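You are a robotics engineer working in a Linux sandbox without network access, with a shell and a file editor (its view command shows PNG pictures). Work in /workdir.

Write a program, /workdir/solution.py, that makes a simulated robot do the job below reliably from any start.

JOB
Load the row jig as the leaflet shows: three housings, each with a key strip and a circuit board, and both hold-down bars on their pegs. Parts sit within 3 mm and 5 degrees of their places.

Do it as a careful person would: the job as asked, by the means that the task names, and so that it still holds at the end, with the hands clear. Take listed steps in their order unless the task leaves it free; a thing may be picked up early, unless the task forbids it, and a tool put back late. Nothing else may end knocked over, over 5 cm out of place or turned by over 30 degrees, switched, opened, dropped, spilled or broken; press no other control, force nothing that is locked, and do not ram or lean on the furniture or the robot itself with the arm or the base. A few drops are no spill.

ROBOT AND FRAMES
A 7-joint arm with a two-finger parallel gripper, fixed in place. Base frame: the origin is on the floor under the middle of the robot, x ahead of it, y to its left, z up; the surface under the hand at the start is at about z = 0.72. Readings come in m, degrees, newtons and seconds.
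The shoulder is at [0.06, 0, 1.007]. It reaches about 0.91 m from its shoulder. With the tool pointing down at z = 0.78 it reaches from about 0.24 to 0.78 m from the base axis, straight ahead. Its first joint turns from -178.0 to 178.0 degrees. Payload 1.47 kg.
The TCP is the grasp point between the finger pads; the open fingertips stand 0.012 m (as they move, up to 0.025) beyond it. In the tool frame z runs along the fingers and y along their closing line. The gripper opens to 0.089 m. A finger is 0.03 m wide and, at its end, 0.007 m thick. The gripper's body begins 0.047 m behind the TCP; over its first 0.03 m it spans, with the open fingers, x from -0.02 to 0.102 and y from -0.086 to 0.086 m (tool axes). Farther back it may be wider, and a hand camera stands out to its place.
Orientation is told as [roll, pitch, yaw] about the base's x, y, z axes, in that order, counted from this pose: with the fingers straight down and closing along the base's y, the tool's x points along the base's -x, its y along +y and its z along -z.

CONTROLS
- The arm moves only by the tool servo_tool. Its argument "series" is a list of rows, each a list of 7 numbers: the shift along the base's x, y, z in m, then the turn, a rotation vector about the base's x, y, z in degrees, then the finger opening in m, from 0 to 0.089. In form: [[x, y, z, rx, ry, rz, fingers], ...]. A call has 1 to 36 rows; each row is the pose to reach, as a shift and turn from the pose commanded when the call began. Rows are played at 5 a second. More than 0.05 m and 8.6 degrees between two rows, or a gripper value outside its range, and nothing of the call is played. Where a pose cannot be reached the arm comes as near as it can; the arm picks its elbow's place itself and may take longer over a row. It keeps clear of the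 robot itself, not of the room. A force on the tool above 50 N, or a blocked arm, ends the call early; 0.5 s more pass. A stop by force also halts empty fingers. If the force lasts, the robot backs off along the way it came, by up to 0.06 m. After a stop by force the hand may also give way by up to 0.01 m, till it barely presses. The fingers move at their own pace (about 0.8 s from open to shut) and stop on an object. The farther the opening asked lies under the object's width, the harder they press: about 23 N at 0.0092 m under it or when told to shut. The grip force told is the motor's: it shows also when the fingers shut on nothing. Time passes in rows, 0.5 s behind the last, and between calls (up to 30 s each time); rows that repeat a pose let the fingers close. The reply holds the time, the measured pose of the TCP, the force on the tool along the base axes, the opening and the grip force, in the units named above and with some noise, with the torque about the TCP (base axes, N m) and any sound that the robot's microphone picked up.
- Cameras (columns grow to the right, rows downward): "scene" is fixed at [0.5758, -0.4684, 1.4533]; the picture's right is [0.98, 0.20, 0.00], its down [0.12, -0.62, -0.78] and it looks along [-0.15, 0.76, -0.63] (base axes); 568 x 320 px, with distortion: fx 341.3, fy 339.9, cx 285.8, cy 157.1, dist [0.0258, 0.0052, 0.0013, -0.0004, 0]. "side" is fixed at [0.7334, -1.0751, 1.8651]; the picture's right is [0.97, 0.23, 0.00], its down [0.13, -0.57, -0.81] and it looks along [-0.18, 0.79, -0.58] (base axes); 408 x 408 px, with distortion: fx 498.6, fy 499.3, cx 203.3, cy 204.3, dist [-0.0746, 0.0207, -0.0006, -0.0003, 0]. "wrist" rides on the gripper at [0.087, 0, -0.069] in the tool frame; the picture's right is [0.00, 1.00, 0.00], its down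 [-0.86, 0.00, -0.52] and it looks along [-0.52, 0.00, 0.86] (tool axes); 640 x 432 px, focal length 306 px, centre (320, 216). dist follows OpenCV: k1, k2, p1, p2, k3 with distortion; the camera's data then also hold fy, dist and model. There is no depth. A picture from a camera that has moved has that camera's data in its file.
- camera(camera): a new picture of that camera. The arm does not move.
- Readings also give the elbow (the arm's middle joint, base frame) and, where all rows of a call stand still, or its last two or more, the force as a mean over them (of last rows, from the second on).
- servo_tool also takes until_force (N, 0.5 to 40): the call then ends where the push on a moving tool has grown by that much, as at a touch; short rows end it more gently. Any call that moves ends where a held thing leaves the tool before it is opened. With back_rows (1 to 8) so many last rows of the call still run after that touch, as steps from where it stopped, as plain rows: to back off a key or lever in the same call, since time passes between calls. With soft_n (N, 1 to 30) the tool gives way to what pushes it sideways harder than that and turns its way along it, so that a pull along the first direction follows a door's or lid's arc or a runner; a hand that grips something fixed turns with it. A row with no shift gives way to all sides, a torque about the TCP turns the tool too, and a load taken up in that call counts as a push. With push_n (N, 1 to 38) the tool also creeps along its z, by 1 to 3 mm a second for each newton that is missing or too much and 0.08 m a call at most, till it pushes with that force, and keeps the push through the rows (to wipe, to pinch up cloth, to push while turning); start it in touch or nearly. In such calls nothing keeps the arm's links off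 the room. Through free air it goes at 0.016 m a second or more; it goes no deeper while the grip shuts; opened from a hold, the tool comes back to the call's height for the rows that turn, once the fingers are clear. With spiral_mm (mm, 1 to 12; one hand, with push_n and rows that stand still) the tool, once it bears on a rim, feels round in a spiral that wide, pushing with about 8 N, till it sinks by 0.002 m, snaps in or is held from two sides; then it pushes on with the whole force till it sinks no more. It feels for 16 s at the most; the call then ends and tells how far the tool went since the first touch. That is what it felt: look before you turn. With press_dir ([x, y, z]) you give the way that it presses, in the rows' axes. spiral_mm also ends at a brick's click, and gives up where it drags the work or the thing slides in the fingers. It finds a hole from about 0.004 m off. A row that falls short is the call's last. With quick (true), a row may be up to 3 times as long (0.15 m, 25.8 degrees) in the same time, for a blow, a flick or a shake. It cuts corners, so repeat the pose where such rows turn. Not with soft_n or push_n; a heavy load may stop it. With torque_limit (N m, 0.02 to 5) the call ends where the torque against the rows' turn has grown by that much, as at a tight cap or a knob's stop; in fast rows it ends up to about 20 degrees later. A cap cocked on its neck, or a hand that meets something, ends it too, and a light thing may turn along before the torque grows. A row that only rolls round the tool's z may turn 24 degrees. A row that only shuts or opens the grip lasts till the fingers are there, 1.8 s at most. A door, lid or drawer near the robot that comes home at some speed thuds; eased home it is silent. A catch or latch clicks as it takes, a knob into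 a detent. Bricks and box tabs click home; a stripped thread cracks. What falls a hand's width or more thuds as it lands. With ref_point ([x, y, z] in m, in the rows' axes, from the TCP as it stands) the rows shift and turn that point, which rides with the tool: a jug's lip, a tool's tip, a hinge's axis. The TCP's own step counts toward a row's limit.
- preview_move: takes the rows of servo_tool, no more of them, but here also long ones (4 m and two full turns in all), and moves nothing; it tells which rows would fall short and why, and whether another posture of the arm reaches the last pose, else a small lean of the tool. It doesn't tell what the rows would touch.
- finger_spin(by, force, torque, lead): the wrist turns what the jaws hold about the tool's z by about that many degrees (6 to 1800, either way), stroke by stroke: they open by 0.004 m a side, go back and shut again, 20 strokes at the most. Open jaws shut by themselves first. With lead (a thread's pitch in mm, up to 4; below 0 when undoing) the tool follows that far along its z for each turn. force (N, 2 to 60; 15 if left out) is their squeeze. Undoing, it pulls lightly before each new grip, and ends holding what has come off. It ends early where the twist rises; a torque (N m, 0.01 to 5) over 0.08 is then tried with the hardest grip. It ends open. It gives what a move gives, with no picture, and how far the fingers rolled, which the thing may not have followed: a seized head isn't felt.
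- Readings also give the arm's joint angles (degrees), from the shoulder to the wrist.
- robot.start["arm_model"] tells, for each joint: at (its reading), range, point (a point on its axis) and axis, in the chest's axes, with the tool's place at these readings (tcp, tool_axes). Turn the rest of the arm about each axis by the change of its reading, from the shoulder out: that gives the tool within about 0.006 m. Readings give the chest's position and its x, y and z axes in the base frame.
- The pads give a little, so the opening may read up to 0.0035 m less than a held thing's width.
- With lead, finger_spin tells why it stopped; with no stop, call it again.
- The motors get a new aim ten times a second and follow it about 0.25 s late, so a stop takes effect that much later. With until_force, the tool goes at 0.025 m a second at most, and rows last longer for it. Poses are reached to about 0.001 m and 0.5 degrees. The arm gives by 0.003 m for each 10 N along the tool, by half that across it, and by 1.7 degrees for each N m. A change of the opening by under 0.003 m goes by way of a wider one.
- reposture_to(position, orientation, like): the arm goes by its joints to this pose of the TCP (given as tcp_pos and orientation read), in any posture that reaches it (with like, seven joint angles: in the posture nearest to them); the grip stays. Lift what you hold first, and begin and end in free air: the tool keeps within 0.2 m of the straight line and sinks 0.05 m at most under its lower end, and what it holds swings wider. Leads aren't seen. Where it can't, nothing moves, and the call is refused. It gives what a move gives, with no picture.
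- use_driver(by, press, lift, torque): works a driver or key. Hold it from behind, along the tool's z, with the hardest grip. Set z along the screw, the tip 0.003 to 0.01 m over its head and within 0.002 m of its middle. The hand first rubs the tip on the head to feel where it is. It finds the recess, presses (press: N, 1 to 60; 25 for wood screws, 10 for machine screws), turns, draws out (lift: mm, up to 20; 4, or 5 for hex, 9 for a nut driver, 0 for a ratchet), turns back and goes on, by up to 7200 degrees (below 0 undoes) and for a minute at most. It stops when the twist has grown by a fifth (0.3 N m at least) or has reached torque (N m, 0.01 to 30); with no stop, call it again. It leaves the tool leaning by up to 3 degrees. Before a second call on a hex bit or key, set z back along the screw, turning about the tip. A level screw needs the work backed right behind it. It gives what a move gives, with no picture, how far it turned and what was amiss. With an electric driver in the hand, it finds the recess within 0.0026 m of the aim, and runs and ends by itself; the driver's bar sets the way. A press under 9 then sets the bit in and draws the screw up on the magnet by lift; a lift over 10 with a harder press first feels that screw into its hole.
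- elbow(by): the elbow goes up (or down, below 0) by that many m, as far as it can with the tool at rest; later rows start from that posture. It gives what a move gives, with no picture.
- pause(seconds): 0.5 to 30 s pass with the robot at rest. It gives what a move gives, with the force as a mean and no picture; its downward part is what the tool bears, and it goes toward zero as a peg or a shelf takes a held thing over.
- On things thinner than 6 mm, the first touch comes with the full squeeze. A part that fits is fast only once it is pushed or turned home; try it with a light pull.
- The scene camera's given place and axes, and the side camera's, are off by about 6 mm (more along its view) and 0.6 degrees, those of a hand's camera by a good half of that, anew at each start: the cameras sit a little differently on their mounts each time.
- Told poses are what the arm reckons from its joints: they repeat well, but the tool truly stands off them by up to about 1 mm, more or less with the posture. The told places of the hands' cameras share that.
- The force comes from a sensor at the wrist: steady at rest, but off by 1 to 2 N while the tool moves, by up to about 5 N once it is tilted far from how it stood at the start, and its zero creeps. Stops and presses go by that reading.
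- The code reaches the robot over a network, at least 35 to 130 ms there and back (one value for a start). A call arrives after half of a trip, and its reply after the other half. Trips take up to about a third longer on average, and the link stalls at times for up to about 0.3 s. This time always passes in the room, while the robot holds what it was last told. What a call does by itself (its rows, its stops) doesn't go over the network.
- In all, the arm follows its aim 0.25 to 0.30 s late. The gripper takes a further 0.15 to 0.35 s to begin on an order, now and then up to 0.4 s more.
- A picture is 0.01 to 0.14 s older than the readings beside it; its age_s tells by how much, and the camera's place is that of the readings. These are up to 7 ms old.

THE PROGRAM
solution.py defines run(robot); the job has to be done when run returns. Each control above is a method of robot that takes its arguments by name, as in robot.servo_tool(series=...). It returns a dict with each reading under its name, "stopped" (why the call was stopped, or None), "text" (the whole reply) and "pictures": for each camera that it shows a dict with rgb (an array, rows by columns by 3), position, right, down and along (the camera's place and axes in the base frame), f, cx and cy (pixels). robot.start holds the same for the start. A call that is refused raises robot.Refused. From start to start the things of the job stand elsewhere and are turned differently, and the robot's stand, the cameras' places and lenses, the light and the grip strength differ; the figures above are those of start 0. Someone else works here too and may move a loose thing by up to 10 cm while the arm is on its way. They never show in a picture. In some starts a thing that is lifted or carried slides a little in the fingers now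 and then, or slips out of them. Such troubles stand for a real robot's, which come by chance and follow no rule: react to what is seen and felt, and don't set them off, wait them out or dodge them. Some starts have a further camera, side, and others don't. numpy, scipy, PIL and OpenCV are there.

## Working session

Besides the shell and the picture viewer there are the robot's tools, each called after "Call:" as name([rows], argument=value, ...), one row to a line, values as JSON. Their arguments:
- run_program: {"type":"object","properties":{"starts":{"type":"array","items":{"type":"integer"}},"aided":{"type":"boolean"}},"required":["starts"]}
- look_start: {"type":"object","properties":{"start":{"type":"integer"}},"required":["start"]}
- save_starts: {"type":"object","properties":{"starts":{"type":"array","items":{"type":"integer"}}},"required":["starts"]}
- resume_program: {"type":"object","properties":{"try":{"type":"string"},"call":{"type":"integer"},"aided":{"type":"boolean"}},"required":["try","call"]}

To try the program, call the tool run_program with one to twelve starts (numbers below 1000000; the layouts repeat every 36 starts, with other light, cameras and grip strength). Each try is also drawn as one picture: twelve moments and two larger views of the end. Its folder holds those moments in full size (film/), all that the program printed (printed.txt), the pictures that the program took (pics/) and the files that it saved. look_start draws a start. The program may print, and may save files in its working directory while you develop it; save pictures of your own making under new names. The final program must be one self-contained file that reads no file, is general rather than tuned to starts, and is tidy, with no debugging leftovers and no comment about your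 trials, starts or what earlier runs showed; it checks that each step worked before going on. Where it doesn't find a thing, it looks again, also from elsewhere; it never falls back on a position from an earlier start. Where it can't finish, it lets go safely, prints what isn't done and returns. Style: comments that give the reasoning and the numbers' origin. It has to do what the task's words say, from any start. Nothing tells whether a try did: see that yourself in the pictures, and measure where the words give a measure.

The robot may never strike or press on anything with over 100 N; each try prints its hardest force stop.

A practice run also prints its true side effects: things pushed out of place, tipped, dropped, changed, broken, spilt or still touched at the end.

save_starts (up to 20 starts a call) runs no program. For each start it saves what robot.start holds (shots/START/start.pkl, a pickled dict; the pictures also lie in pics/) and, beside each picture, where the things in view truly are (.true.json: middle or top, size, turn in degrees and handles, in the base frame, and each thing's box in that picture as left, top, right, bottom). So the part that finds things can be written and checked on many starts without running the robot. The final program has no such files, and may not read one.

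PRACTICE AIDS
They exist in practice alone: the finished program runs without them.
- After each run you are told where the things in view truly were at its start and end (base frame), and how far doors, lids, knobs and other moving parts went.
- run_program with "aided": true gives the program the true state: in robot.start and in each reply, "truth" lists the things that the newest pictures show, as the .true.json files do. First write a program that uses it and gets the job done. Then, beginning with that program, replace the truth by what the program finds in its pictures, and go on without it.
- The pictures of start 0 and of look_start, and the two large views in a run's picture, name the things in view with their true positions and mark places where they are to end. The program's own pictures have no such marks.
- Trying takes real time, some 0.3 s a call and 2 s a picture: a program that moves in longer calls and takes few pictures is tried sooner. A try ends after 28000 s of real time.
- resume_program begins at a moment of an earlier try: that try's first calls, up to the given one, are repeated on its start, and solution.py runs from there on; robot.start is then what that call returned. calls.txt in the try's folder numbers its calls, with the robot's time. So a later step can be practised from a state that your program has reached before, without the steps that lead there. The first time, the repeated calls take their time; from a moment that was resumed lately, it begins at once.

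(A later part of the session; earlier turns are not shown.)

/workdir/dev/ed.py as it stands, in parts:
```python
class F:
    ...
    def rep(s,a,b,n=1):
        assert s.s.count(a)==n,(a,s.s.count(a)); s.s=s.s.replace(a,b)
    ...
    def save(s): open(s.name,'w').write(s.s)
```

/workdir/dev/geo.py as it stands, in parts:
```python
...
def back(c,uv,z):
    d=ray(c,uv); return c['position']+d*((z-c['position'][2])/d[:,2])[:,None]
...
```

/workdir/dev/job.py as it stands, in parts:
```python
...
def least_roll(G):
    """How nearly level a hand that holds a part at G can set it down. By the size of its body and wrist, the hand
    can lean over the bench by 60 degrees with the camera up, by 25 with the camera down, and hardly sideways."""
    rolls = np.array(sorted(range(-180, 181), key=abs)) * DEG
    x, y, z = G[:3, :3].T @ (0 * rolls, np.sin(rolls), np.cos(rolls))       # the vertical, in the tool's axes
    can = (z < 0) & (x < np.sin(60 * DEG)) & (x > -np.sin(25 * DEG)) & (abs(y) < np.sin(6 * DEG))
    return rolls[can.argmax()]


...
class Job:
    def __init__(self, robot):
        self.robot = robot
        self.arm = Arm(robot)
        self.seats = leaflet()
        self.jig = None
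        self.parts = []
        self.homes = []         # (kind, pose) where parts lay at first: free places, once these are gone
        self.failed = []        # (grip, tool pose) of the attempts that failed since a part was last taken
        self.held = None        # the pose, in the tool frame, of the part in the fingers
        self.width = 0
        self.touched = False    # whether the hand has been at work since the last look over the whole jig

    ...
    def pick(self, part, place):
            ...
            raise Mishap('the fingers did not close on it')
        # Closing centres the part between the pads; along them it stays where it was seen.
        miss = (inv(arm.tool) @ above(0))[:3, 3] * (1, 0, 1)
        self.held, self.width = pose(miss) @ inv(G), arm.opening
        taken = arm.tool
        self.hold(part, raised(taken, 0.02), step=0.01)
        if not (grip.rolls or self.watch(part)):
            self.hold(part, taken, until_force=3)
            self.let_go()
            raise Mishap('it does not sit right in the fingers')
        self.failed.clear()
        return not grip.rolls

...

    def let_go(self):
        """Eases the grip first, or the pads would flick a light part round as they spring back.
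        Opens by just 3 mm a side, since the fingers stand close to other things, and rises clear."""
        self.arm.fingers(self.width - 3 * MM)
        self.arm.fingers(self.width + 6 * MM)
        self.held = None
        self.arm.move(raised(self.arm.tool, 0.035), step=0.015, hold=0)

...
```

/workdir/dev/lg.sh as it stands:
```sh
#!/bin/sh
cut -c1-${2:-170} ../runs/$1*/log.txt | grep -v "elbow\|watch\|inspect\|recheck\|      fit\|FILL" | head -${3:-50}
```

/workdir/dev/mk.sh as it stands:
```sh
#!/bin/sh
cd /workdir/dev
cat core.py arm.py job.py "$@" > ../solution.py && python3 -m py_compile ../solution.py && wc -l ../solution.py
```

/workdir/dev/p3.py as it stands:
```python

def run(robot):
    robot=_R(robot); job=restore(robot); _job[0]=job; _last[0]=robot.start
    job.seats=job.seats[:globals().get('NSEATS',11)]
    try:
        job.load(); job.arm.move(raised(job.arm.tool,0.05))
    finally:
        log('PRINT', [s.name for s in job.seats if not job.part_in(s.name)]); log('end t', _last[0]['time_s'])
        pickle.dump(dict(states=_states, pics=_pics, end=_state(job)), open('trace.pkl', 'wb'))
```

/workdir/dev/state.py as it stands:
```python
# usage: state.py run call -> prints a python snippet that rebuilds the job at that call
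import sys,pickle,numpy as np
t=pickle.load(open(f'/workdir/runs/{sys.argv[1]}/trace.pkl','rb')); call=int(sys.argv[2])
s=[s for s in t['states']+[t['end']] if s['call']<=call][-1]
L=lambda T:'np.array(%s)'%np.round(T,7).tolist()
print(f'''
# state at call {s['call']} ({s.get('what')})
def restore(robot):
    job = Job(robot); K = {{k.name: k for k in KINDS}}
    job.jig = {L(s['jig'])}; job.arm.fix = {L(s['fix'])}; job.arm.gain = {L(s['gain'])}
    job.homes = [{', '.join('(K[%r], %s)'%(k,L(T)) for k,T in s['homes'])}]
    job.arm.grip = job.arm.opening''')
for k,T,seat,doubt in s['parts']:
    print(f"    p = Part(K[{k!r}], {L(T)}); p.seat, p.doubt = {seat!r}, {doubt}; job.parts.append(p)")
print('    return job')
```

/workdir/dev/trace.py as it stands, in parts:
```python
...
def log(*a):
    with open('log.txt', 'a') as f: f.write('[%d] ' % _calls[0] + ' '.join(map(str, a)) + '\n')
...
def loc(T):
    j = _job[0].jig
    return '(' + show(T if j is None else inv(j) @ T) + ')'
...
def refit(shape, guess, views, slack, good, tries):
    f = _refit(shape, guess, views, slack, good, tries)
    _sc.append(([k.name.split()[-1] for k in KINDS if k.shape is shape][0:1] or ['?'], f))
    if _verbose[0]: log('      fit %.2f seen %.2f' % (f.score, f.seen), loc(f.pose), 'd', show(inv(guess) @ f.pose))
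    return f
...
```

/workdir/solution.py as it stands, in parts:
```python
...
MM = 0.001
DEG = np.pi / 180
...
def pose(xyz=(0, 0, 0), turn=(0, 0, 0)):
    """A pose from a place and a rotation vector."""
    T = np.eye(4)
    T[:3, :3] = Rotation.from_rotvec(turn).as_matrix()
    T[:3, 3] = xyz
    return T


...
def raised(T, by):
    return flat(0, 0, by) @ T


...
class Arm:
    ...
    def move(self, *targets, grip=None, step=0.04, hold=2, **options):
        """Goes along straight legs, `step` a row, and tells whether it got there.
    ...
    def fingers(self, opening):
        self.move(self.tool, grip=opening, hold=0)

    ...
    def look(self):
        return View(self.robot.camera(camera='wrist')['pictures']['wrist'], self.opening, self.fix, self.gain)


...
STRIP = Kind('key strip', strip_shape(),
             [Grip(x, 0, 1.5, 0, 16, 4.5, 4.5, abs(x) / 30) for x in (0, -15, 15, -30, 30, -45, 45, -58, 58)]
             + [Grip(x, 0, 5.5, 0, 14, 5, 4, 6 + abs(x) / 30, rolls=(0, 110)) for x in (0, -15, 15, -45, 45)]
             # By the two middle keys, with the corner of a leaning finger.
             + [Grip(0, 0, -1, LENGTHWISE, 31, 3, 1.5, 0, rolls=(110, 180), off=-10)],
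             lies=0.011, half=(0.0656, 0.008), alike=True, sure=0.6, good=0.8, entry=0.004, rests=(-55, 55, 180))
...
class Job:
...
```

```bash
cd /workdir/dev; cat core.py
```

```text
import copy
from collections import namedtuple
from itertools import product

import cv2
import numpy as np
from scipy.spatial.transform import Rotation

MM = 0.001
DEG = np.pi / 180
BENCH = 0.72            # height of the work surface, from the robot's data


# ---------------------------------------------------------------- poses (4 x 4)

def pose(xyz=(0, 0, 0), turn=(0, 0, 0)):
    """A pose from a place and a rotation vector."""
    T = np.eye(4)
    T[:3, :3] = Rotation.from_rotvec(turn).as_matrix()
    T[:3, 3] = xyz
    return T


def flat(x, y, z, yaw=0.0):
    return pose((x, y, z), (0, 0, yaw))


def mm(x, y, z):
    return pose((x * MM, y * MM, z * MM))


inv = np.linalg.inv


def apply(T, points):
    return np.asarray(points, float) @ T[:3, :3].T + T[:3, 3]


def turn_of(T):
    return Rotation.from_matrix(T[:3, :3]).as_rotvec()


def yaw_of(T):
    return np.arctan2(T[1, 0], T[0, 0])


def roll_of(T):
    return np.arctan2(T[2, 1], T[2, 2])


def rolled(T, angle):
    """Strips and bars roll about their long axis, which lies 5 mm over their origin."""
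    return T @ mm(0, 0, 5) @ pose(turn=(angle, 0, 0)) @ mm(0, 0, -5)


def tilt_of(T):
    return np.arccos(np.clip(T[2, 2], -1, 1))


def wrap(angle):
    return (angle + np.pi) % (2 * np.pi) - np.pi


def apart(A, B):
    """Distance and angle between two poses."""
    D = inv(A) @ B
    return np.linalg.norm(D[:3, 3]), np.linalg.norm(turn_of(D))


# ---------------------------------------------------------------- the hand

# The tool with its fingers straight down, as the robot counts orientations.
DOWN = pose(turn=(0, np.pi, 0))
# The wrist camera (right, down, along) in the tool frame, as the robot tells it.
MOUNT = np.array([[0, -0.8560, -0.5169, 0.0866],
                  [1, 0, 0, 0],
                  [0, -0.5169, 0.8560, -0.0694],
                  [0, 0, 0, 1]])


def tip_length(opening):
    """How far the fingertips stand beyond the TCP. They swing on 55 mm links,
    which gives the stated 12 mm when open and 25 mm when nearly shut."""
    return np.sqrt(0.055 ** 2 - (opening / 2 - 0.009) ** 2) - 0.030


def finger_boxes(opening):
    """What the fingers and their links hide, in the tool frame, with a margin."""
    w, tip = opening / 2 / MM, tip_length(opening) / MM
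    side = [(-17, 17, w - 0.7, w + 8.5, tip - 60, tip + 1), (-17, 17, w, w + 14, tip - 60, tip - 14),
            (-20, 20, w, w + 26, tip - 70, tip - 38), (-20, 20, min(w, 20), 80, -70, tip - 50)]
    other = [(x0, x1, -y1, -y0, z0, z1) for x0, x1, y0, y1, z0, z1 in side]
    return np.array(side + other) * MM


def hidden(points, eye, boxes):
    """Which points have one of the boxes (x0, x1, y0, y1, z0, z1) between them and the eye."""
    if not len(boxes):
        return np.zeros(len(points), bool)
    ray = (eye - points)[:, None] + 1e-12
    a = (boxes[:, 0::2] - points[:, None]) / ray
    b = (boxes[:, 1::2] - points[:, None]) / ray
    enter, leave = np.minimum(a, b).max(2), np.maximum(a, b).min(2)
    return ((enter < leave) & (leave > 0) & (enter < 1)).any(1)


# ---------------------------------------------------------------- pictures

class View:
    """A picture with its camera's pose. For the wrist camera, `fix` is the error of its mount
    and `gain` undoes its colour cast."""

    def __init__(self, picture, opening=None, fix=np.eye(4), gain=(1, 1, 1)):
        self.rgb = np.float32(np.asarray(picture['rgb']) * gain)
        self.told = np.eye(4)
        axes = np.array([picture['right'], picture['down'], picture['along']]).T
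        self.told[:3, :3] = Rotation.from_matrix(axes).as_matrix()
        self.told[:3, 3] = picture['position']
        self.camera = self.told @ fix
        self.focal = np.array([picture['f'], picture.get('fy', picture['f'])])
        # The told centre counts from the picture's corner, arrays from the first pixel's middle.
        self.centre = np.array([picture['cx'], picture['cy']]) - 0.5
        self.dist = picture.get('dist')
        self.tool = self.told @ inv(MOUNT)
        self.blockers = [] if opening is None else [(self.tool, finger_boxes(opening))]
        self.layers = {}

    def project(self, points, camera=None):
        q = apply(inv(self.camera if camera is None else camera), points)
        xy = q[..., :2] / np.maximum(q[..., 2:], 0.005)
        if self.dist is not None:
            k1, k2, p1, p2, k3 = self.dist
            x, y = xy[..., 0], xy[..., 1]
            r2 = np.minimum(x * x + y * y, 1.5)
            radial = 1 + r2 * (k1 + r2 * (k2 + r2 * k3))
            xy = np.stack([x * radial + 2 * p1 * x * y + p2 * (r2 + 2 * x * x),
                           y * radial + 2 * p2 * x * y + p1 * (r2 + 2 * y * y)], -1)
        return xy * self.focal + self.centre

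    def shows(self, points, border=4):
        """Which points lie in the picture and not behind the hand or what it holds."""
        uv = self.project(points)
        size = np.array(self.rgb.shape[1::-1])
        seen = ((uv > border) & (uv < size - 1 - border)).all(1)
        for frame, boxes in self.blockers:
            back = inv(frame)
            seen[seen] = ~hidden(apply(back, points[seen]), apply(back, self.camera[:3, 3]), boxes)
        return seen

    def layer(self, name):
        """One number per pixel in which a kind of edge stands out."""
        if name not in self.layers:
            r, g, b = np.moveaxis(cv2.GaussianBlur(self.rgb, (0, 0), 0.7), 2, 0)
            total = r + g + b + 40
            self.layers[name] = {
                'light': lambda: 12 * np.sqrt(total / 3),       # the root lifts the black housings
                'green': lambda: 300 * (g - (r + b) / 2) / total,
                'red': lambda: r - (g + b) / 2,
                'blue': lambda: b - r,
                # The strips are dark, and bluish without the bench's green; the tint is faint, so it is smoothed.
                'violet': lambda: cv2.GaussianBlur(
                    3 * np.clip(b - g - 1.5 * np.abs(g - r), -5, np.float32(20) * (total < 420)), (0, 0), 1),
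            }[name]()
        return self.layers[name]


def sample(image, uv):
    uv = np.asarray(uv, np.float32)
    return cv2.remap(image, uv[..., 0], uv[..., 1], cv2.INTER_LINEAR, borderMode=cv2.BORDER_REPLICATE)


# ---------------------------------------------------------------- edge models

ROUGH, FINE = 1, 2      # an edge serves to find a thing from afar, to measure it closely, or both


class Shape:
    """A thing as points on its visible edges, and boxes that it fills; given in mm.

    Each edge point knows its outward direction, the layer in which it shows, and whether that
    layer is higher (+1) or lower (-1) inside, or either (0). `skirt` is the height of a wall
    under the edge that looks like the top: seen from outside, the wall's foot is the outline.
    """

    def __init__(self):
        self.rows = []
        self.boxes = np.zeros((0, 6))
        self.colour = None
        self.sides = [(np.eye(4), self)]

    def other_side(self, *turns):
        """A new shape for what this one shows when it lies on another side: the side on which z points up
        in a frame that is turned by one of these (yaw, roll), in degrees."""
        side = Shape()
        self.sides += [(flat(0, 0, 0, yaw * DEG) @ pose(turn=(roll * DEG, 0, 0)), side) for yaw, roll in turns]
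        return side

    def upper_side(self, T):
        return max(self.sides, key=lambda side: (T @ side[0])[2, 2])

    def add(self, xy, out, z, layer='light', sign=1, skirt=0, use=ROUGH | FINE):
        for p, n in zip(xy, out):
            self.rows.append(((p[0] * MM, p[1] * MM, z * MM), (n[0], n[1], 0), layer, sign, skirt * MM, use))
        self.points, self.out, self.layer, self.sign, self.skirt, self.use = map(np.array, zip(*self.rows))

    def path(self, corners, z, step=5, **look):
        """Straight edges through corners that are listed counter-clockwise."""
        corners = np.array(corners, float)
        for a, b in zip(corners, corners[1:]):
            length = np.linalg.norm(b - a)
            count = max(1, round(length / step))
            out = (b - a)[::-1] * (1, -1) / length
            self.add([a + (b - a) * (k + 0.5) / count for k in range(count)], [out] * count, z, **look)

    def rectangle(self, x, y, half_x, half_y, z, **look):
        self.path([(x + i * half_x, y + j * half_y) for i, j in ((-1, -1), (1, -1), (1, 1), (-1, 1), (-1, -1))],
                  z, **look)

    def circle(self, x, y, radius, z, count=10, use=FINE, **look):
        angle = (np.arange(count) + 0.5) * 2 * np.pi / count
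        out = np.c_[np.cos(angle), np.sin(angle)]
        self.add((x, y) + radius * out, out, z, use=use, **look)

    def paint(self, xs, ys, z, layer, least):
        """Points on its face, where the layer is at least so high: a third of what the part's colour gives."""
        self.colour = np.array(list(product(xs, ys, [z]))) * MM, layer, least

    def solid(self, x, y, half_x, half_y, z0, z1):
        self.boxes = np.vstack([self.boxes, np.array([x - half_x, x + half_x, y - half_y, y + half_y, z0, z1]) * MM])


def jig_shape():
    """Origin: on the bench under the middle nest; y points away from the label, to the back."""
    s = Shape()
    s.rectangle(0, -0.8, 151.8, 152.8, 10.2, step=10, layer='blue', sign=-1, skirt=10)
    s.rectangle(0, -144.1, 60, 9, 10.8, step=8, use=FINE)         # the label
    s.solid(0, -0.8, 151, 152, 0, 9.7)
    for side in (-1, 1):
        guides = [(side * 137.8, y + 1.2, 5.2, 32) for y in (-88, 0, 88)]
        guides += [(side * 94, y, 22, half) for y, half in ((-127.5, 4.2), (-44, 8.6), (44, 8.6), (127.5, 4.2))]
        for x, y, half_x, half_y in guides:
            s.rectangle(x, y, half_x, half_y, 24.8, step=10, use=FINE)
            s.solid(x, y, half_x - 0.5, half_y - 0.5, 10, 24.3)
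            s.solid(x, y, half_x - 3, half_y - 3, 24, 29)           # its tapered top
        for y in (-143.7, 142.1):
            s.circle(side * 93.5, y, 7, 31.2, sign=0)
            s.solid(side * 93.5, y, 4.5, 4.5, 10, 30)
            s.solid(side * 93.5, y, 2, 2, 30, 55)                   # the peg
    return s


def housing_shape():
    """Origin: under the middle; the row of key holes lies toward +y."""
    s = Shape()
    end = [(122, -34.5), (124, -26), (131, -22), (123, -10), (121, 0), (122, 12), (130, 24), (130, 34.5)]
    s.path(end + [(-x, y) for x, y in end[::-1]] + end[:1], 20, step=10, sign=-1, use=ROUGH)
    for side in (-1, 1):
        s.path([(-115 * side, -32.8 * side), (115 * side, -32.8 * side)], 19.7, step=10, sign=-1, use=FINE)
        for x, y in ((23.2, 28.3), (23.2, 13.8), (69, 21.8)):       # the bosses that bear the board
            s.circle(side * x, y, 2.55, 14.4)
        s.solid(0, side * 33.6, 125, 0.5, 0, 19)
        s.solid(side * 124, 0, 0.5, 33, 0, 17)
    for x, y in ((-35.7, -12.6), (37.2, -12.6)):
        s.circle(x, y, 2.55, 14.4)
    for x, y, z in ((-109.7, 27.7, 27.3), (-79.8, 27.8, 29.3), (79.1, 25.9, 29.6), (118.2, 26.4, 22.6),
                    (107.4, -16.6, 28.5), (-107.9, -13.6, 30.1), (-56.7, -13.6, 30.4)):      # tall posts
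        s.circle(x, y, 2.85, z)
        s.solid(x, y, 1.9, 1.9, 9, z - 0.5)
    s.path([(35, 8.4), (-35, 8.4)], 12.1, use=FINE)                 # the display's frame
    s.solid(0, 0, 120, 32, 0, 3)
    return s


def strip_shape():
    """Origin: level with the tips of the keys, which point down."""
    s = Shape()
    keys = s.other_side((0, 180))
    for face, z, mat in ((s, 8.7, 2), (keys, -5.4, 3)):
        face.rectangle(0, 0, 65.6, 8, z, layer='violet', use=ROUGH)
        for side in (-1, 1):
            for a, b in ((-63, -28), (-18, 18), (28, 63)):          # the edge between the notches
                face.path([(side * a, -side * 8), (side * b, -side * 8)], z, sign=0, skirt=mat, use=FINE)
            face.path([(side * 65.6, -side * 6), (side * 65.6, side * 6)], z, step=3, sign=0, skirt=mat, use=FINE)
    for x in (-56.1, -33.45, -11.4, 11.4, 33.45, 56.1):
        s.circle(x, 0, 6.15, 8.8, count=12, sign=-1)                # the hollow behind a key
        keys.circle(x, 0, 4.2, 0, count=12)
    s.paint((-45, -22, 0, 22, 45), (-2, 0, 2), 8.7, 'violet', 9)
    s.solid(0, 0, 64, 6.5, 6.5, 8.2)
    s.solid(0, 0, 60, 3, 0, 6.5)
    return s


def board_shape():
    """Origin: in the top face; the wings lie toward +y, the connectors toward +x."""
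    s = Shape()
    for line in ([(70, 29.05), (-70, 29.05)], [(-40, -29.05), (44, -29.05)], [(73.5, 11), (73.5, 27)],
                 [(-73.5, 27), (-73.5, 11)], [(-71, 9.1), (-53, 9.1)], [(58, 9.1), (71, 9.1)],
                 [(-48.5, 5), (-48.5, -21)]):
        s.path(line, 0, layer='green')
    s.rectangle(-2.2, -1, 25.2, 5.95, 0.3, layer='green', sign=-1)   # the label
    for side in (-1, 1):
        s.circle(side * 69.15, 20.3, 1.5, 0, count=6, layer='green', sign=-1)
    s.rectangle(49.4, -11.5, 3.5, 6.3, 6.8, layer='red', use=FINE)  # the red connector
    s.paint(range(-40, 41, 10), (-18, 15, 24), 0, 'green', 12)
    s.solid(49.5, -3, 2.7, 14.5, 0.3, 6.2)
    s.solid(0, 0, 47, 28, -1.5, -0.3)
    s.solid(0, 0, 20, 10, -4, -1.5)
    s.solid(0, 19, 72, 9, -1.5, -0.3)
    return s


def bar_shape():
    """Origin: under the knob; x along the bar."""
    s = Shape()
    under, tipped = s.other_side((0, 180)), s.other_side((0, 90), (180, 90))
    for side in (-1, 1):
        for face, z in ((s, 10), (under, 0)):
            for a, b in ((-150, -14), (14, 150)):
                face.path([(side * a, -side * 7.9), (side * b, -side * 7.9)], z, step=8, layer='red')
            face.path([(side * 151.8, -side * 6), (side * 151.8, side * 6)], z, step=3, layer='red')
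            face.circle(side * 143, 0, 3.4, z, layer='red', sign=-1)
        tipped.path([(-150 * side, 5 - 5 * side), (150 * side, 5 - 5 * side)], 7.9, step=12, layer='red')
        tipped.path([(151.8 * side, 5 - 4 * side), (151.8 * side, 5 + 4 * side)], 7.9, step=1.5, layer='red')
        # Only the knob, or its absence, tells which way up the bar is; so these edges get many points.
        tipped.path([(8.9 * side, 17), (8.9 * side, 28)], 0, step=0.7, sign=0, use=FINE)
        under.path([(-14 * side, -7.9 * side), (14 * side, -7.9 * side)], 0, step=0.7, layer='red', use=FINE)
    s.circle(0, 0, 8.9, 29.8, count=16, sign=0)
    s.paint(range(-135, 136, 10), [0], 10, 'red', 40)
    s.solid(0, 0, 7, 7, 11, 29)
    s.solid(0, 0, 151, 7, 0, 9.5)
    return s


# ---------------------------------------------------------------- finding and measuring

def match_edges(shape, T, view, span, use):
    """Looks across each visible edge point, `span` pixels either way, for the picture's edge.
    Gives the points, their normals in the picture, the edges found and how clear these are."""
    eye = apply(inv(T), view.camera[:3, 3])
    points = shape.points.copy()
    points[:, 2] -= shape.skirt * (((eye - points) * shape.out).sum(1) > 0)
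    seen = (shape.use & use > 0) & view.shows(apply(T, points)) & ~hidden(points, eye, shape.boxes)
    points, out, layer, sign = points[seen], shape.out[seen], shape.layer[seen], shape.sign[seen, None]
    uv = view.project(apply(T, points))
    along = view.project(apply(T, points + np.cross((0, 0, 0.1 * MM), out))) - uv
    along /= np.linalg.norm(along, axis=1, keepdims=True) + 1e-12
    normal = along[:, ::-1] * (1, -1)
    normal *= np.sign(((view.project(apply(T, points + 0.1 * MM * out)) - uv) * normal).sum(1, keepdims=True))
    steps = np.arange(-np.ceil(span) - 1.5, np.ceil(span) + 1.6, 0.5)
    profile = np.zeros((len(points), len(steps)))
    for name in set(layer):
        mine = layer == name
        line = uv[mine, None] + normal[mine, None] * steps[:, None]
        profile[mine] = np.mean([sample(view.layer(name), line + k * along[mine, None]) for k in (-1.2, 0, 1.2)], 0)
    fall = (profile[:, :-4] - profile[:, 4:]) / 2
    fall = np.where(sign == 0, np.abs(fall), fall * sign)
    left, mid, right, steps = fall[:, :-2], fall[:, 1:-1], fall[:, 2:], steps[3:-3]
    # Of several edges a strong and near one wins; the root keeps a far, glaring one from winning.
    merit = np.sqrt(np.maximum(mid, 0)) * ((mid >= left) & (mid > right)) * np.exp(-0.7 * (steps / span) ** 2)
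    rows, best = np.arange(len(points)), merit.argmax(1)
    a, b, c = left[rows, best], mid[rows, best], right[rows, best]
    offset = steps[best] + 0.25 * np.clip((a - c) / np.minimum(a - 2 * b + c, -1e-6), -1, 1)
    # Grain gives slopes of about 1 a pixel; from 4 on an edge counts fully.
    clear = np.clip((b - 1.0) / 3.0, 0, 1) * (merit[rows, best] > 0)
    return points, normal, uv + normal * offset[:, None], clear, sign[:, 0]


# score: the share of the visible edge points that lie on an edge; seen: how many of all are visible
Fit = namedtuple('Fit', 'pose score seen')

# How far a pose may be from its guess (one sigma): shifts along and turns about the thing's own axes.
LYING = np.array([10 * MM, 10 * MM, 0.5 * MM, 0.2 * DEG, 0.2 * DEG, 5 * DEG])
LOOSE = np.array([10 * MM, 10 * MM, 5 * MM, 5 * DEG, 5 * DEG, 5 * DEG])
# The stated error of the hand camera's mount, which is largest along its view.
MOUNT_SLACK = np.array([3 * MM, 3 * MM, 8 * MM, 0.4 * DEG, 0.4 * DEG, 0.4 * DEG])


def fit(shape, guess, views, slack=LYING, spans=((6, ROUGH), (3, ROUGH), (3, FINE), (2, FINE), (1.5, FINE)),
        mount=False):
    """Moves the shape from the guess until its edges lie on those in the pictures, searching in ever
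    narrower spans. With `mount` the views' common mounting error is fitted too, and set in them."""
    slack = np.r_[slack, MOUNT_SLACK] if mount else slack
    slack = np.r_[slack, 0.4]       # blur lets bright things look larger, by a fraction of a pixel
    x = np.zeros(len(slack))        # in sigmas

    def state(x):
        d = x * slack
        return guess @ pose(d[:3], d[3:6]), [v.told @ pose(d[6:9], d[9:12]) if mount else v.camera for v in views]

    def misses(x):
        T, cameras = state(x)
        return np.concatenate([
            ((view.project(apply(T, points), camera) - found) * normal).sum(1) + x[-1] * slack[-1] * sign
            for view, camera, (points, normal, found, _, sign) in zip(views, cameras, matches)])

    for span, use in spans:
        matches = [match_edges(shape, state(x)[0], view, span, use) for view in views]
        clear = np.concatenate([m[3] for m in matches])
        if len(clear) < 10:
            return Fit(guess, 0.0, 0.0)
        miss = misses(x)
        slope = np.array([misses(x + 1e-3 * e) - miss for e in np.eye(len(x))]).T / 1e-3
        step = np.zeros(len(x))
        for scale in span * np.array([1, 0.6, 0.4, 0.3, 0.3]):
            # Neighbouring points err alike, so each counts as if it were good to only a pixel.
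            weight = clear / (1 + ((miss + slope @ step) / scale) ** 2) ** 2
            step = np.linalg.solve(slope.T * weight @ slope + np.eye(len(x)), -slope.T * weight @ miss - x)
        x = x + step
        T, cameras = state(x)
        for view, camera in zip(views, cameras):
            view.camera = camera
    score = np.mean(np.minimum(2 * clear, 1) * (np.abs(misses(x)) < 1))
    return Fit(T, float(score), len(clear) / np.count_nonzero(shape.use & use))


def search(shape, views, frame, half_size, yaws, cell, count):
    """Rough places of a shape that lies level in the plane of `frame`, within `half_size` of its origin.
    The pictures are laid flat at the height of the shape's outline, and the outline is tried at every
    cell and yaw against their edge directions. Gives (score, pose) for the best places."""
    rough = shape.use & ROUGH > 0
    points, out, layers = shape.points[rough], shape.out[rough] * shape.sign[rough, None], shape.layer[rough]
    margin = int(np.linalg.norm(points[:, :2], axis=1).max() / cell) + 2
    nx, ny = (np.array(half_size) / cell).astype(int)
    x, y = np.meshgrid(np.arange(-nx - margin, nx + margin + 1), np.arange(-ny - margin, ny + margin + 1))
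    grid = apply(frame, np.stack([x * cell, y * cell, np.full(x.shape, np.median(points[:, 2]))], -1))
    fields, total = {name: np.zeros((2,) + x.shape, np.float32) for name in set(layers)}, 1e-4
    for view in views:
        coarse = grid[::4, ::4]
        seen = view.shows(coarse.reshape(-1, 3)).reshape(coarse.shape[:2]).astype(np.uint8)
        seen = cv2.erode(np.kron(seen, np.ones((4, 4), np.uint8))[:x.shape[0], :x.shape[1]], np.ones((5, 5)))
        ray = view.camera[:3, 3] - grid
        weight = seen * (ray[..., 2] / np.linalg.norm(ray, axis=2)) ** 4    # steep views distort least
        total = total + weight
        for name, field in fields.items():
            image = cv2.GaussianBlur(sample(view.layer(name), view.project(grid)), (0, 0), 0.8)
            rise = np.array(np.gradient(image)[::-1])
            field -= weight * rise / (np.hypot(*rise) + 4)                  # direction counts, not contrast
    fields = {name: [cv2.GaussianBlur((f / total).astype(np.float32), (0, 0), 0.8) for f in field]
              for name, field in fields.items()}
    best = np.full((2 * ny + 1, 2 * nx + 1), -1e9, np.float32)
    best_yaw = np.zeros(best.shape)
    for yaw in yaws:
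        turn = flat(0, 0, 0, yaw)
        score = np.zeros_like(best)
        for (i, j, _), n, name in zip(np.rint(apply(turn, points) / cell).astype(int) + margin, apply(turn, out), layers):
            for axis in (0, 1):
                score = cv2.scaleAdd(fields[name][axis][j:j + 2 * ny + 1, i:i + 2 * nx + 1], n[axis], score)
        best_yaw[score > best] = yaw
        best = np.maximum(best, score)
    found = []
    for _ in range(count):
        j, i = np.unravel_index(best.argmax(), best.shape)
        T = flat((i - nx) * cell, (j - ny) * cell, 0, best_yaw[j, i])
        found.append((best[j, i] / len(points), frame @ T))
        # Another of the same kind can't have its middle inside this one.
        taken = apply(T, cv2.boxPoints(cv2.minAreaRect(np.float32(points[:, :2]))) @ np.eye(2, 3))
        cv2.fillConvexPoly(best, np.int32(taken[:, :2] / cell + (nx, ny)), -1e9)
    return found


def has_colour(shape, T, views):
    """Other things have straight edges too; this asks whether the face between them is the part's."""
    if shape.colour is None:
        return True
    points, layer, least = shape.colour
    points = apply(T, points)
    values = np.concatenate([sample(v.layer(layer), v.project(points)[None])[0][v.shows(points)] for v in views])
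    return len(values) > 0 and np.mean(values > least) > 0.4        # glare may whiten the rest


def masked(views, things):
    """The views with these (shape, pose) things standing in the way."""
    views = [copy.copy(view) for view in views]
    for view in views:
        view.blockers = view.blockers + [(T, shape.boxes) for shape, T in things]
    return views


NEAR = ((4, FINE), (3, FINE), (2, FINE), (1.5, FINE))
FAR = ((10, ROUGH), (6, ROUGH), (6, FINE), (4, FINE), (3, FINE), (2, FINE), (1.5, FINE))


def refit(shape, guess, views, slack, good, tries):
    """A fit near the guess; while that scores less than `good`, wider ones from scattered guesses."""
    frame, shape = shape.upper_side(guess)
    guess = guess @ frame
    scatter = np.random.default_rng(0).normal(size=(tries, 6)) * slack * np.linspace(0, 0.7, tries)[:, None]
    best = fit(shape, guess, views, slack, NEAR)
    for k, d in enumerate(scatter):
        if best.score >= good:
            break
        start = (best.pose if k % 2 else guess) @ pose(d[:3], d[3:])
        best = max(best, fit(shape, start, views, slack, FAR), key=lambda f: f.score)
    return best._replace(pose=best.pose @ inv(frame))


# ---------------------------------------------------------------- room to move

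def faces(boxes, step):
    """Points on the two z faces of boxes."""
    points = []
    for x0, x1, y0, y1, z0, z1 in boxes:
        x, y = (np.linspace(a, b, int((b - a) / step) + 2) for a, b in ((x0, x1), (y0, y1)))
        points.append(np.stack(np.meshgrid(x, y, (z0, z1)), -1).reshape(-1, 3))
    return np.vstack(points)


def finger_points(opening):
    """The fingers' ends and the steps by which they thicken, in the tool frame."""
    w, tip = opening / 2 / MM, tip_length(opening) / MM
    return np.array([(x, side * (w + y), tip - up) for x in np.linspace(-15, 15, 11) for side in (-1, 1)
                     for y, up in ((0, 0), (3.5, 0), (7, 0), (10, 14), (13, 16), (19, 38), (25, 38))]) * MM


# The lower face of the gripper's body and camera, from the robot's data.
BODY = np.array([(x, y, -47) for x in np.linspace(-20, 102, 13) for y in np.linspace(-86, 86, 18)]) * MM


class Relief:
    """How high the known things stand over the bench, on a 1 mm grid round the jig."""

    HALF = np.array([800, 400])

    def __init__(self, jig, things, margin=1):
        self.back = inv(jig)
        self.height = np.zeros(2 * self.HALF + 1, np.float32)
        for shape, T in things:
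            points = apply(self.back @ T, faces(shape.boxes, 1.5 * MM))
            np.maximum.at(self.height, self.cells(points), np.float32(points[:, 2]))
        self.height = cv2.dilate(self.height, np.ones((2 * margin + 1,) * 2))

    def cells(self, points):
        return tuple(np.clip(np.rint(points[:, :2] / MM).astype(int) + self.HALF, 0, 2 * self.HALF).T)

    def depth(self, T, points):
        """By how much a body at T, given by points on it, has to rise to be clear."""
        points = apply(self.back @ T, points)
        return (self.height[self.cells(points)] - points[:, 2]).max()
```

```bash
cd /workdir/dev; cat ed.py; python3 - <<'E'
from ed import F
f=F('job.py')
f.rep('''    def let_go(self):
        """Eases the grip first, or the pads would flick a light part round as they spring back.
        Opens by just 3 mm a side, since the fingers stand close to other things, and rises clear."""''','''    def let_go(self, away=(0, 0, 1)):
        """Eases the grip first, or the pads would flick a light part round as they spring back.
        Opens by just 3 mm a side, since the fingers stand close to other things, and draws clear."""''')
f.rep('''        self.held = None
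        self.arm.move(raised(self.arm.tool, 0.035), step=0.015, hold=0)
''','''        self.held = None
        self.arm.move(pose(0.035 * np.array(away)) @ self.arm.tool, step=0.015, hold=0)
''')
f.rep('''        self.let_go()
        part.pose = spot
''','''        self.let_go(away=-arm.tool[:3, 2])      # leaning fingers that rose would knock it back
        part.pose = spot
''')
f.rep('can lean over the bench by 60 degrees','can lean over the bench by 50 degrees')
f.rep('np.sin(60 * DEG)','np.sin(50 * DEG)')
f.save()
E
python3 state.py 032_start53 9999 > st.py; ./mk.sh trace.py st.py p3.py; echo "NSEATS=6" >> ../solution.py; tail -2 ../runs/032_start53/calls.txt | cut -c1-200; tail -5 ../runs/037*/log.txt | cut -c1-200
```

```text
class F:
    def __init__(s,name): s.name='/workdir/dev/'+name; s.s=open(s.name).read()
    def rep(s,a,b,n=1):
        assert s.s.count(a)==n,(a,s.s.count(a)); s.s=s.s.replace(a,b)
    def between(s,a,b,new):
        i=s.s.index(a); j=s.s.index(b,i); s.s=s.s[:i]+new+s.s[j:]
    def save(s): open(s.name,'w').write(s.s)
1434 ../solution.py
856 1291.5 s camera
857 1322.8 s servo_tool
[359]       fit 0.63 seen 1.00 (-331.5 21.2 8.6 -177.0 -0.3 43.7) d -0.5 0.5 -0.1 -0.0 0.0 -0.3
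[363]   TURN from -177 to -97 g 0.0316
[369]     turned (-325.4 14.7 -0.4 0.1 0.2 43.7) [34.2, 42.0, 7.0, 149.2, -1.7, -70.4, -5.4]
[370] PRINT ['back key strip']
[370] end t 1515.9
```

Call:
resume_program(try="032_start53", call=857)

```text
start 53: the program ran to its end; ended at 1324 s after 1 calls; force stops 0; side effects: none; picture: runs/038_start53/film.png
truly, at the start (base frame, m): control panel housing middle [0.055, 0.458, 0.735], turned -40.0 degrees; rubber key strip middle [0.605, 0.208, 0.735], turned -44.0 degrees; display circuit board middle [0.455, 0.058, 0.738], turned -46.0 degrees; control panel housing middle [0.115, 0.549, 0.735], turned -43.0 degrees; rubber key strip middle [0.63, 0.231, 0.735], turned -46.0 degrees; display circuit board middle [0.51, 0.113, 0.738], turned -44.0 degrees; control panel housing middle [0.209, 0.621, 0.735], turned -52.0 degrees; rubber key strip middle [0.655, 0.253, 0.735], turned -45.0 degrees; display circuit board middle [0.566, 0.168, 0.738], turned -46.0 degrees; hold-down bar middle [0.623, 0.072, 0.735], turned -45.0 degrees; hold-down bar middle [0.703, -0.012, 0.735], turned -49.0 degrees
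truly, at the end (base frame, m): control panel housing middle [0.292, 0.264, 0.745], turned -45.0 degrees; display circuit board middle [0.294, 0.266, 0.747], turned -45.0 degrees; control panel housing middle [0.355, 0.326, 0.745], turned -45.0 degrees; display circuit board middle [0.419, 0.391, 0.747], turned -45.0 degrees; control panel housing middle [0.417, 0.389, 0.745], turned -45.0 degrees; display circuit board middle [0.355, 0.327, 0.747], turned -45.0 degrees; hold-down bar middle [0.631, 0.06, 0.729], turned -45.0 degrees; hold-down bar middle [0.315, 0.367, 0.758], turned 104.0 degrees
```

```bash
cd /workdir/dev; ls ../runs | tail -9; python3 state.py 031_start56 9999 > st.py; ./mk.sh trace.py st.py p3.py; echo "NSEATS=6" >> ../solution.py; tail -2 ../runs/031_start56/calls.txt | cut -c1-200
```

```text
032_start54
032_start56
032_start58
033_start53
034_start51
035_start54
036_start56
037_start56
038_start53
1435 ../solution.py
460 767.4 s camera
461 785.7 s servo_tool
```

Call:
resume_program(try="031_start56", call=461)

```text
start 56: the program ran to its end; ended at 1290 s after 269 calls; force stops 0; side effects: none; picture: runs/039_start56/film.png
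truly, at the start (base frame, m): control panel housing middle [0.327, 0.351, 0.735], turned -86.0 degrees; rubber key strip middle [0.525, -0.23, 0.735], turned -89.0 degrees; display circuit board middle [0.313, -0.231, 0.738], turned -91.0 degrees; control panel housing middle [0.446, 0.355, 0.735], turned -91.0 degrees; rubber key strip middle [0.559, -0.232, 0.735], turned -91.0 degrees; display circuit board middle [0.391, -0.231, 0.738], turned -89.0 degrees; control panel housing middle [0.559, 0.34, 0.735], turned -89.0 degrees; rubber key strip middle [0.592, -0.234, 0.735], turned -90.0 degrees; display circuit board middle [0.469, -0.231, 0.738], turned -91.0 degrees; hold-down bar middle [0.44, -0.366, 0.735], turned -98.0 degrees; hold-down bar middle [0.467, -0.45, 0.735], turned -83.0 degrees; foam parts rest middle [0.44, -0.232, 0.727], turned -90.0 degrees
truly, at the end (base frame, m): control panel housing middle [0.343, 0.029, 0.745], turned -90.0 degrees; rubber key strip middle [0.453, 0.031, 0.737], turned -90.0 degrees; display circuit board middle [0.313, -0.231, 0.738], turned -91.0 degrees; control panel housing middle [0.432, 0.03, 0.745], turned -90.0 degrees; rubber key strip middle [0.541, 0.03, 0.737], turned -90.0 degrees; display circuit board middle [0.391, -0.231, 0.738], turned -89.0 degrees; control panel housing middle [0.519, 0.03, 0.745], turned -90.0 degrees; rubber key strip middle [0.365, 0.029, 0.737], turned -90.0 degrees; display circuit board middle [0.469, -0.231, 0.738], turned -91.0 degrees; hold-down bar middle [0.44, -0.366, 0.735], turned -98.0 degrees; hold-down bar middle [0.467, -0.45, 0.735], turned -83.0 degrees; leaflet middle [0.716, 0.097, 0.853], turned -90.0 degrees; foam parts rest middle [0.44, -0.232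, 0.727], turned -90.0 degrees
truly, parts that move: mailer left inner wall turns from 90 (shut) to 0 (open) degrees: 0 at the start, 0 to 0 on the way, 0 at the end; mailer left wall top turns from 90 (shut) to 0 (open) degrees: 0 at the start, 0 to 0 on the way, 0 at the end
```

```bash
cd /workdir/dev; ./lg.sh 039 170 80
```

```text
[0] sweep True
[25]   scan key strip cpu 28.6 ['(239.1 -105.6 24.2 179.6 -0.2 -0.3)']
[25]   grip (239.1 -105.6 24.2 179.6 -0.2 -0.3) (0, 0, -1) L (110, 180) 0.0 -1.0 -23.0 -180.0 29.7 90.0 short 0.0 stretch 0.579
[29]     STOP stopped in row 6: the force on the tool changed by as much as was aske F [-0.2, -0.1, 0.4] g 0.0369 J [-12.4, 18.0, -17.1, 132.0, -11.2, 58.1, -21.7]
[31]   TURN from 179 to -101 g 0.0316
[38]     turned (-325.4 14.7 -0.4 0.1 0.2 43.7) [56.6, 34.3, -16.7, 154.4, -8.1, -57.6, 10.8]
[42]     swing J [54.2, 17.7, -35.6, 85.9, -148.5, -73.6, 103.4]
[48]   scan key strip cpu 3.0 ['(-330.6 21.9 8.0 -177.2 -0.4 43.2)']
[48]   grip (-330.6 21.9 8.0 -177.2 -0.4 43.2) (0, 0, -1) L (110, 180) -0.0 1.6 -23.0 -180.0 22.8 90.0 short 0.0 stretch 0.839
[54]   TURN from -177 to -108 g 0.0316
[60]     turned (-325.4 14.7 -0.4 0.1 0.2 43.7) [32.7, 33.4, 8.8, 154.6, 0.3, -57.0, -6.1]
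[64]     swing J [34.9, 16.1, -10.0, 84.5, -157.1, -71.7, 109.7]
[70]   scan key strip cpu 3.5 ['(-330.1 20.7 8.7 -177.4 -0.5 44.2)']
[70]   grip (-330.1 20.7 8.7 -177.4 -0.5 44.2) (0, 0, -1) L (110, 180) -0.0 1.7 -23.0 180.0 22.7 90.0 short 0.0 stretch 0.837
[76]   TURN from -177 to -108 g 0.0316
[82]     turned (-325.4 14.7 -0.4 0.1 0.2 43.7) [34.6, 33.8, 6.3, 154.4, -1.3, -57.5, -4.5]
[86]     swing J [36.8, 15.9, -12.4, 84.9, -156.4, -71.5, 109.3]
[92]   scan key strip cpu 3.1 ['(-329.8 20.7 8.4 -177.3 -0.8 43.9)']
[92]   grip (-329.8 20.7 8.4 -177.3 -0.8 43.9) (0, 0, -1) L (110, 180) -0.0 1.6 -23.0 -180.0 22.8 90.0 short 0.0 stretch 0.837
[98]   TURN from -177 to -108 g 0.0316
[104]     turned (-325.4 14.7 -0.4 0.1 0.2 43.7) [24.2, 34.8, 18.0, 154.7, 3.6, -57.7, -12.8]
[108]     swing J [29.3, 16.0, -2.4, 84.1, -159.5, -71.2, 112.0]
[114]   scan key strip cpu 3.1 ['(-329.4 19.9 8.6 -177.3 -0.2 44.3)']
[114]   grip (-329.4 19.9 8.6 -177.3 -0.2 44.3) (0, 0, -1) L (110, 180) -0.0 1.7 -23.0 -180.0 22.7 90.0 short 0.0 stretch 0.836
[120]   TURN from -177 to -108 g 0.0316
[126]     turned (-325.4 14.7 -0.4 0.1 0.2 43.7) [34.7, 33.0, 6.7, 154.7, -0.4, -56.4, -4.6]
[130]     swing J [36.4, 15.9, -11.8, 84.6, -156.5, -71.7, 109.4]
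[136]   scan key strip cpu 3.0 ['(-330.2 20.5 8.5 -177.4 -0.4 43.5)']
[136]   grip (-330.2 20.5 8.5 -177.4 -0.4 43.5) (0, 0, -1) L (110, 180) -0.0 1.7 -23.0 180.0 22.6 90.0 short 0.0 stretch 0.837
[142]   TURN from -177 to -108 g 0.0316
[148]     turned (-325.4 14.7 -0.4 0.1 0.2 43.7) [35.7, 33.6, 5.7, 154.7, -0.6, -57.8, -3.9]
[152]     swing J [37.5, 16.3, -13.3, 84.4, -156.2, -72.1, 109.1]
[158]   scan key strip cpu 3.2 ['(-329.6 19.5 8.5 -177.4 -0.4 43.9)']
[158]   grip (-329.6 19.5 8.5 -177.4 -0.4 43.9) (0, 0, -1) L (110, 180) -0.0 1.7 -23.0 180.0 22.7 90.0 short 0.0 stretch 0.836
[164]   TURN from -178 to -108 g 0.0316
[170]     turned (-325.4 14.7 -0.4 0.1 0.2 43.7) [35.1, 33.1, 6.3, 154.7, -0.6, -56.6, -4.5]
[174]     swing J [36.6, 15.7, -12.2, 85.0, -156.3, -71.4, 109.3]
[180]   scan key strip cpu 3.3 ['(-329.3 19.7 8.4 -177.8 -0.3 42.9)']
[180]   grip (-329.3 19.7 8.4 -177.8 -0.3 42.9) (0, 0, -1) L (110, 180) -0.0 1.8 -22.9 -180.0 22.2 90.0 short 0.0 stretch 0.835
[186]   TURN from -177 to -108 g 0.0316
[192]     turned (-325.4 14.7 -0.4 0.1 0.2 43.7) [35.5, 34.1, 6.3, 154.5, -0.1, -58.4, -4.5]
[196]     swing J [36.8, 16.2, -12.4, 84.4, -156.1, -71.9, 109.0]
[202]   scan key strip cpu 3.1 ['(-330.0 20.2 8.4 -177.4 -0.4 43.6)']
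[202]   grip (-330.0 20.2 8.4 -177.4 -0.4 43.6) (0, 0, -1) L (110, 180) -0.0 1.7 -23.0 180.0 22.6 90.0 short 0.0 stretch 0.837
[208]   TURN from -177 to -108 g 0.0316
[214]     turned (-325.4 14.7 -0.4 0.1 0.2 43.7) [34.6, 33.9, 7.1, 154.6, 0.2, -58.0, -5.3]
[218]     swing J [36.4, 16.3, -11.9, 84.2, -156.6, -72.1, 109.6]
[224]   scan key strip cpu 0.8 ['(-345.4 36.4 -0.0 3.1 -0.1 44.2)']
[224]   grip (-345.4 36.4 -0.0 3.1 -0.1 44.2) (0, 0, 1.5)   0.0 0.0 26.5 0.0 -0.0 -0.0 short 0.0 stretch 0.716
[252]   put True -0.4 0.6 15.3 -0.1 -0.0 -0.1
[262] DONE back key strip -0.4 1.4 -1.3 4.1 -0.2 -0.1
[269] PRINT []
[269] end t 1289.6
```

```bash
cd /workdir/dev; cat pics.py; cat > p4.py <<'E'

_lg = Job.let_go
_n = [0]
def _letgo(self, away=(0,0,1)):
    if isinstance(away, tuple): return _lg(self, away)
    _n[0] += 1
    arm = self.arm
    v = arm.look()
    f = refit(STRIP.shape, v.tool @ self.held, [v], np.array([2*MM,3*MM,3*MM,25*DEG,3*DEG,3*DEG]), 0.9, 16)
    log('BEFORE', 'score %.2f' % f.score, loc(f.pose), 'exp', loc(v.tool @ self.held))
    if _n[0] % 2:
        arm.fingers(self.width - 3 * MM); arm.look()
    arm.fingers(self.width + 6 * MM); arm.look()
    self.held = None
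    arm.move(pose(0.035 * np.array(away)) @ arm.tool, step=0.015, hold=0); arm.look()
    if _n[0] == 2: raise SystemExit
Job.let_go = _letgo
E
./mk.sh trace.py st.py p3.py p4.py; echo "NSEATS=6" >> ../solution.py
```

```text
# helpers: the views of a traced run
import glob,pickle,sys
sys.path.insert(0,'/workdir/dev')
exec(open('/workdir/dev/core.py').read()+open('/workdir/dev/arm.py').read()+open('/workdir/dev/job.py').read())
import geo
np.set_printoptions(suppress=True,linewidth=200)
def show(T): return np.r_[T[:3,3]*1000, Rotation.from_matrix(T[:3,:3]).as_euler('xyz',degrees=True)].round(1)
class Run:
    def __init__(s,name):
        s.d=glob.glob(f'/workdir/runs/{name}')[0]; s.t=pickle.load(open(s.d+'/trace.pkl','rb'))
        s.files=[f[:-4] for f in sorted(glob.glob(s.d+'/pics/*_wrist.png'),key=lambda f:int(f.split('/')[-1].split('_')[0]))]
        s.files=s.files[len(s.files)-len(s.t['pics']):]
        s.calls=[p['call'] for p in s.t['pics']]; e=s.t['end']; s.J,s.fix,s.gain=e['jig'],e['fix'],e['gain']
    def index(s,call): return max(i for i,c in enumerate(s.calls) if c<=call)
    def view(s,i): return View(geo.load(s.files[i]),s.t['pics'][i]['opening'],s.fix,s.gain)
    def views(s,call,n=1): i=s.index(call); return [s.view(k) for k in range(i-n+1,i+1)]
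def draw(view, items, scale=2, gain=1.0):
    im=np.clip(view.rgb*gain,0,255).astype(np.uint8)[...,::-1]
    im=cv2.resize(im,None,fx=scale,fy=scale,interpolation=cv2.INTER_CUBIC)
    for shape,T in items:
        pts,normal,found,clear,_=match_edges(shape,T,view,1.5,FINE)
        for p,n,f,c in zip(view.project(apply(T,pts)),normal,found,clear):
            ok=c>0.3 and np.linalg.norm(p-f)<1
            q=(p+0.5)*scale-0.5; t=np.array([-n[1],n[0]])*2.5
            cv2.line(im,tuple(np.int32((q-t)*16)),tuple(np.int32((q+t)*16)),(0,255,255) if ok else (255,0,255),1,cv2.LINE_AA,4)
    return im
def crop(view,P,half=110,scale=2.2,gain=1.4,items=()):
    im=draw(view,items,scale,gain); u,v=(view.project(np.array(P)[None])[0]*scale).astype(int); h=int(half*scale)
    im=cv2.copyMakeBorder(im,h,h,h,h,0); u=np.clip(u,0,im.shape[1]-2*h); v=np.clip(v,0,im.shape[0]-2*h)
    return im[v:v+2*h,u:u+2*h].copy()
def sheet(ims,cols,out='/workdir/view/a.png'):
    ims=list(ims)
    while len(ims)%cols: ims.append(ims[0]*0)
    cv2.imwrite(out,np.vstack([np.hstack(ims[i:i+cols]) for i in range(0,len(ims),cols)]))
if __name__=='__main__':
    # pics.py run:call[:u,v] ...
    ims=[]
    for a in sys.argv[1:]:
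        a=a.split(':'); r=Run(a[0]); v=r.views(int(a[1]))[0]
        im=crop(v,apply(r.J,np.array([*map(float,a[2].split(',')),20])*MM)) if len(a)>2 else draw(v,[],0.8,1.25)
        cv2.putText(im,':'.join(a[:2]),(5,15),0,0.5,(0,255,255),1); ims.append(im)
    sheet(ims,min(3,len(ims)))
def near(run,calls,u,v,n=2,half=75,scale=2.6,gain=1.4,z=20):
    r=Run(run); P=apply(r.J,np.array([u,v,z])*MM); out=[]
    c=[(np.linalg.norm(r.view(i).camera[:3,3]-P),i) for i,k in enumerate(r.calls) if calls[0]<=k<=calls[1] and r.view(i).shows(P[None],40)[0]]
    for d,i in sorted(c)[:n]:
        im=crop(r.view(i),P,half=half,scale=scale,gain=gain); cv2.putText(im,f'{run}:{r.calls[i]}',(5,15),0,0.5,(0,255,255),1); out.append(im)
    return out
1452 ../solution.py
```

Call:
resume_program(try="031_start56", call=461)

```text
start 56: the program ran to its end; ended at 926 s after 67 calls; force stops 0; side effects: none; picture: runs/040_start56/film.png
truly, at the start (base frame, m): control panel housing middle [0.327, 0.351, 0.735], turned -86.0 degrees; rubber key strip middle [0.525, -0.23, 0.735], turned -89.0 degrees; display circuit board middle [0.313, -0.231, 0.738], turned -91.0 degrees; control panel housing middle [0.446, 0.355, 0.735], turned -91.0 degrees; rubber key strip middle [0.559, -0.232, 0.735], turned -91.0 degrees; display circuit board middle [0.391, -0.231, 0.738], turned -89.0 degrees; control panel housing middle [0.559, 0.34, 0.735], turned -89.0 degrees; rubber key strip middle [0.592, -0.234, 0.735], turned -90.0 degrees; display circuit board middle [0.469, -0.231, 0.738], turned -91.0 degrees; hold-down bar middle [0.44, -0.366, 0.735], turned -98.0 degrees; hold-down bar middle [0.467, -0.45, 0.735], turned -83.0 degrees; foam parts rest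 middle [0.44, -0.232, 0.727], turned -90.0 degrees
truly, at the end (base frame, m): control panel housing middle [0.343, 0.029, 0.745], turned -90.0 degrees; rubber key strip middle [0.453, 0.031, 0.737], turned -90.0 degrees; display circuit board middle [0.313, -0.232, 0.738], turned -91.0 degrees; control panel housing middle [0.432, 0.03, 0.745], turned -90.0 degrees; rubber key strip middle [0.451, 0.359, 0.724], turned -47.0 degrees; display circuit board middle [0.391, -0.231, 0.738], turned -89.0 degrees; control panel housing middle [0.519, 0.03, 0.745], turned -90.0 degrees; rubber key strip middle [0.365, 0.029, 0.737], turned -90.0 degrees; display circuit board middle [0.469, -0.231, 0.738], turned -91.0 degrees; hold-down bar middle [0.44, -0.366, 0.735], turned -98.0 degrees; hold-down bar middle [0.467, -0.45, 0.735], turned -83.0 degrees; leaflet middle [0.716, 0.097, 0.853], turned -90.0 degrees
truly, parts that move: mailer left inner wall turns from 90 (shut) to 0 (open) degrees: 0 at the start, 0 to 0 on the way, 0 at the end; mailer left wall top turns from 90 (shut) to 0 (open) degrees: 0 at the start, 0 to 0 on the way, 0 at the end
```

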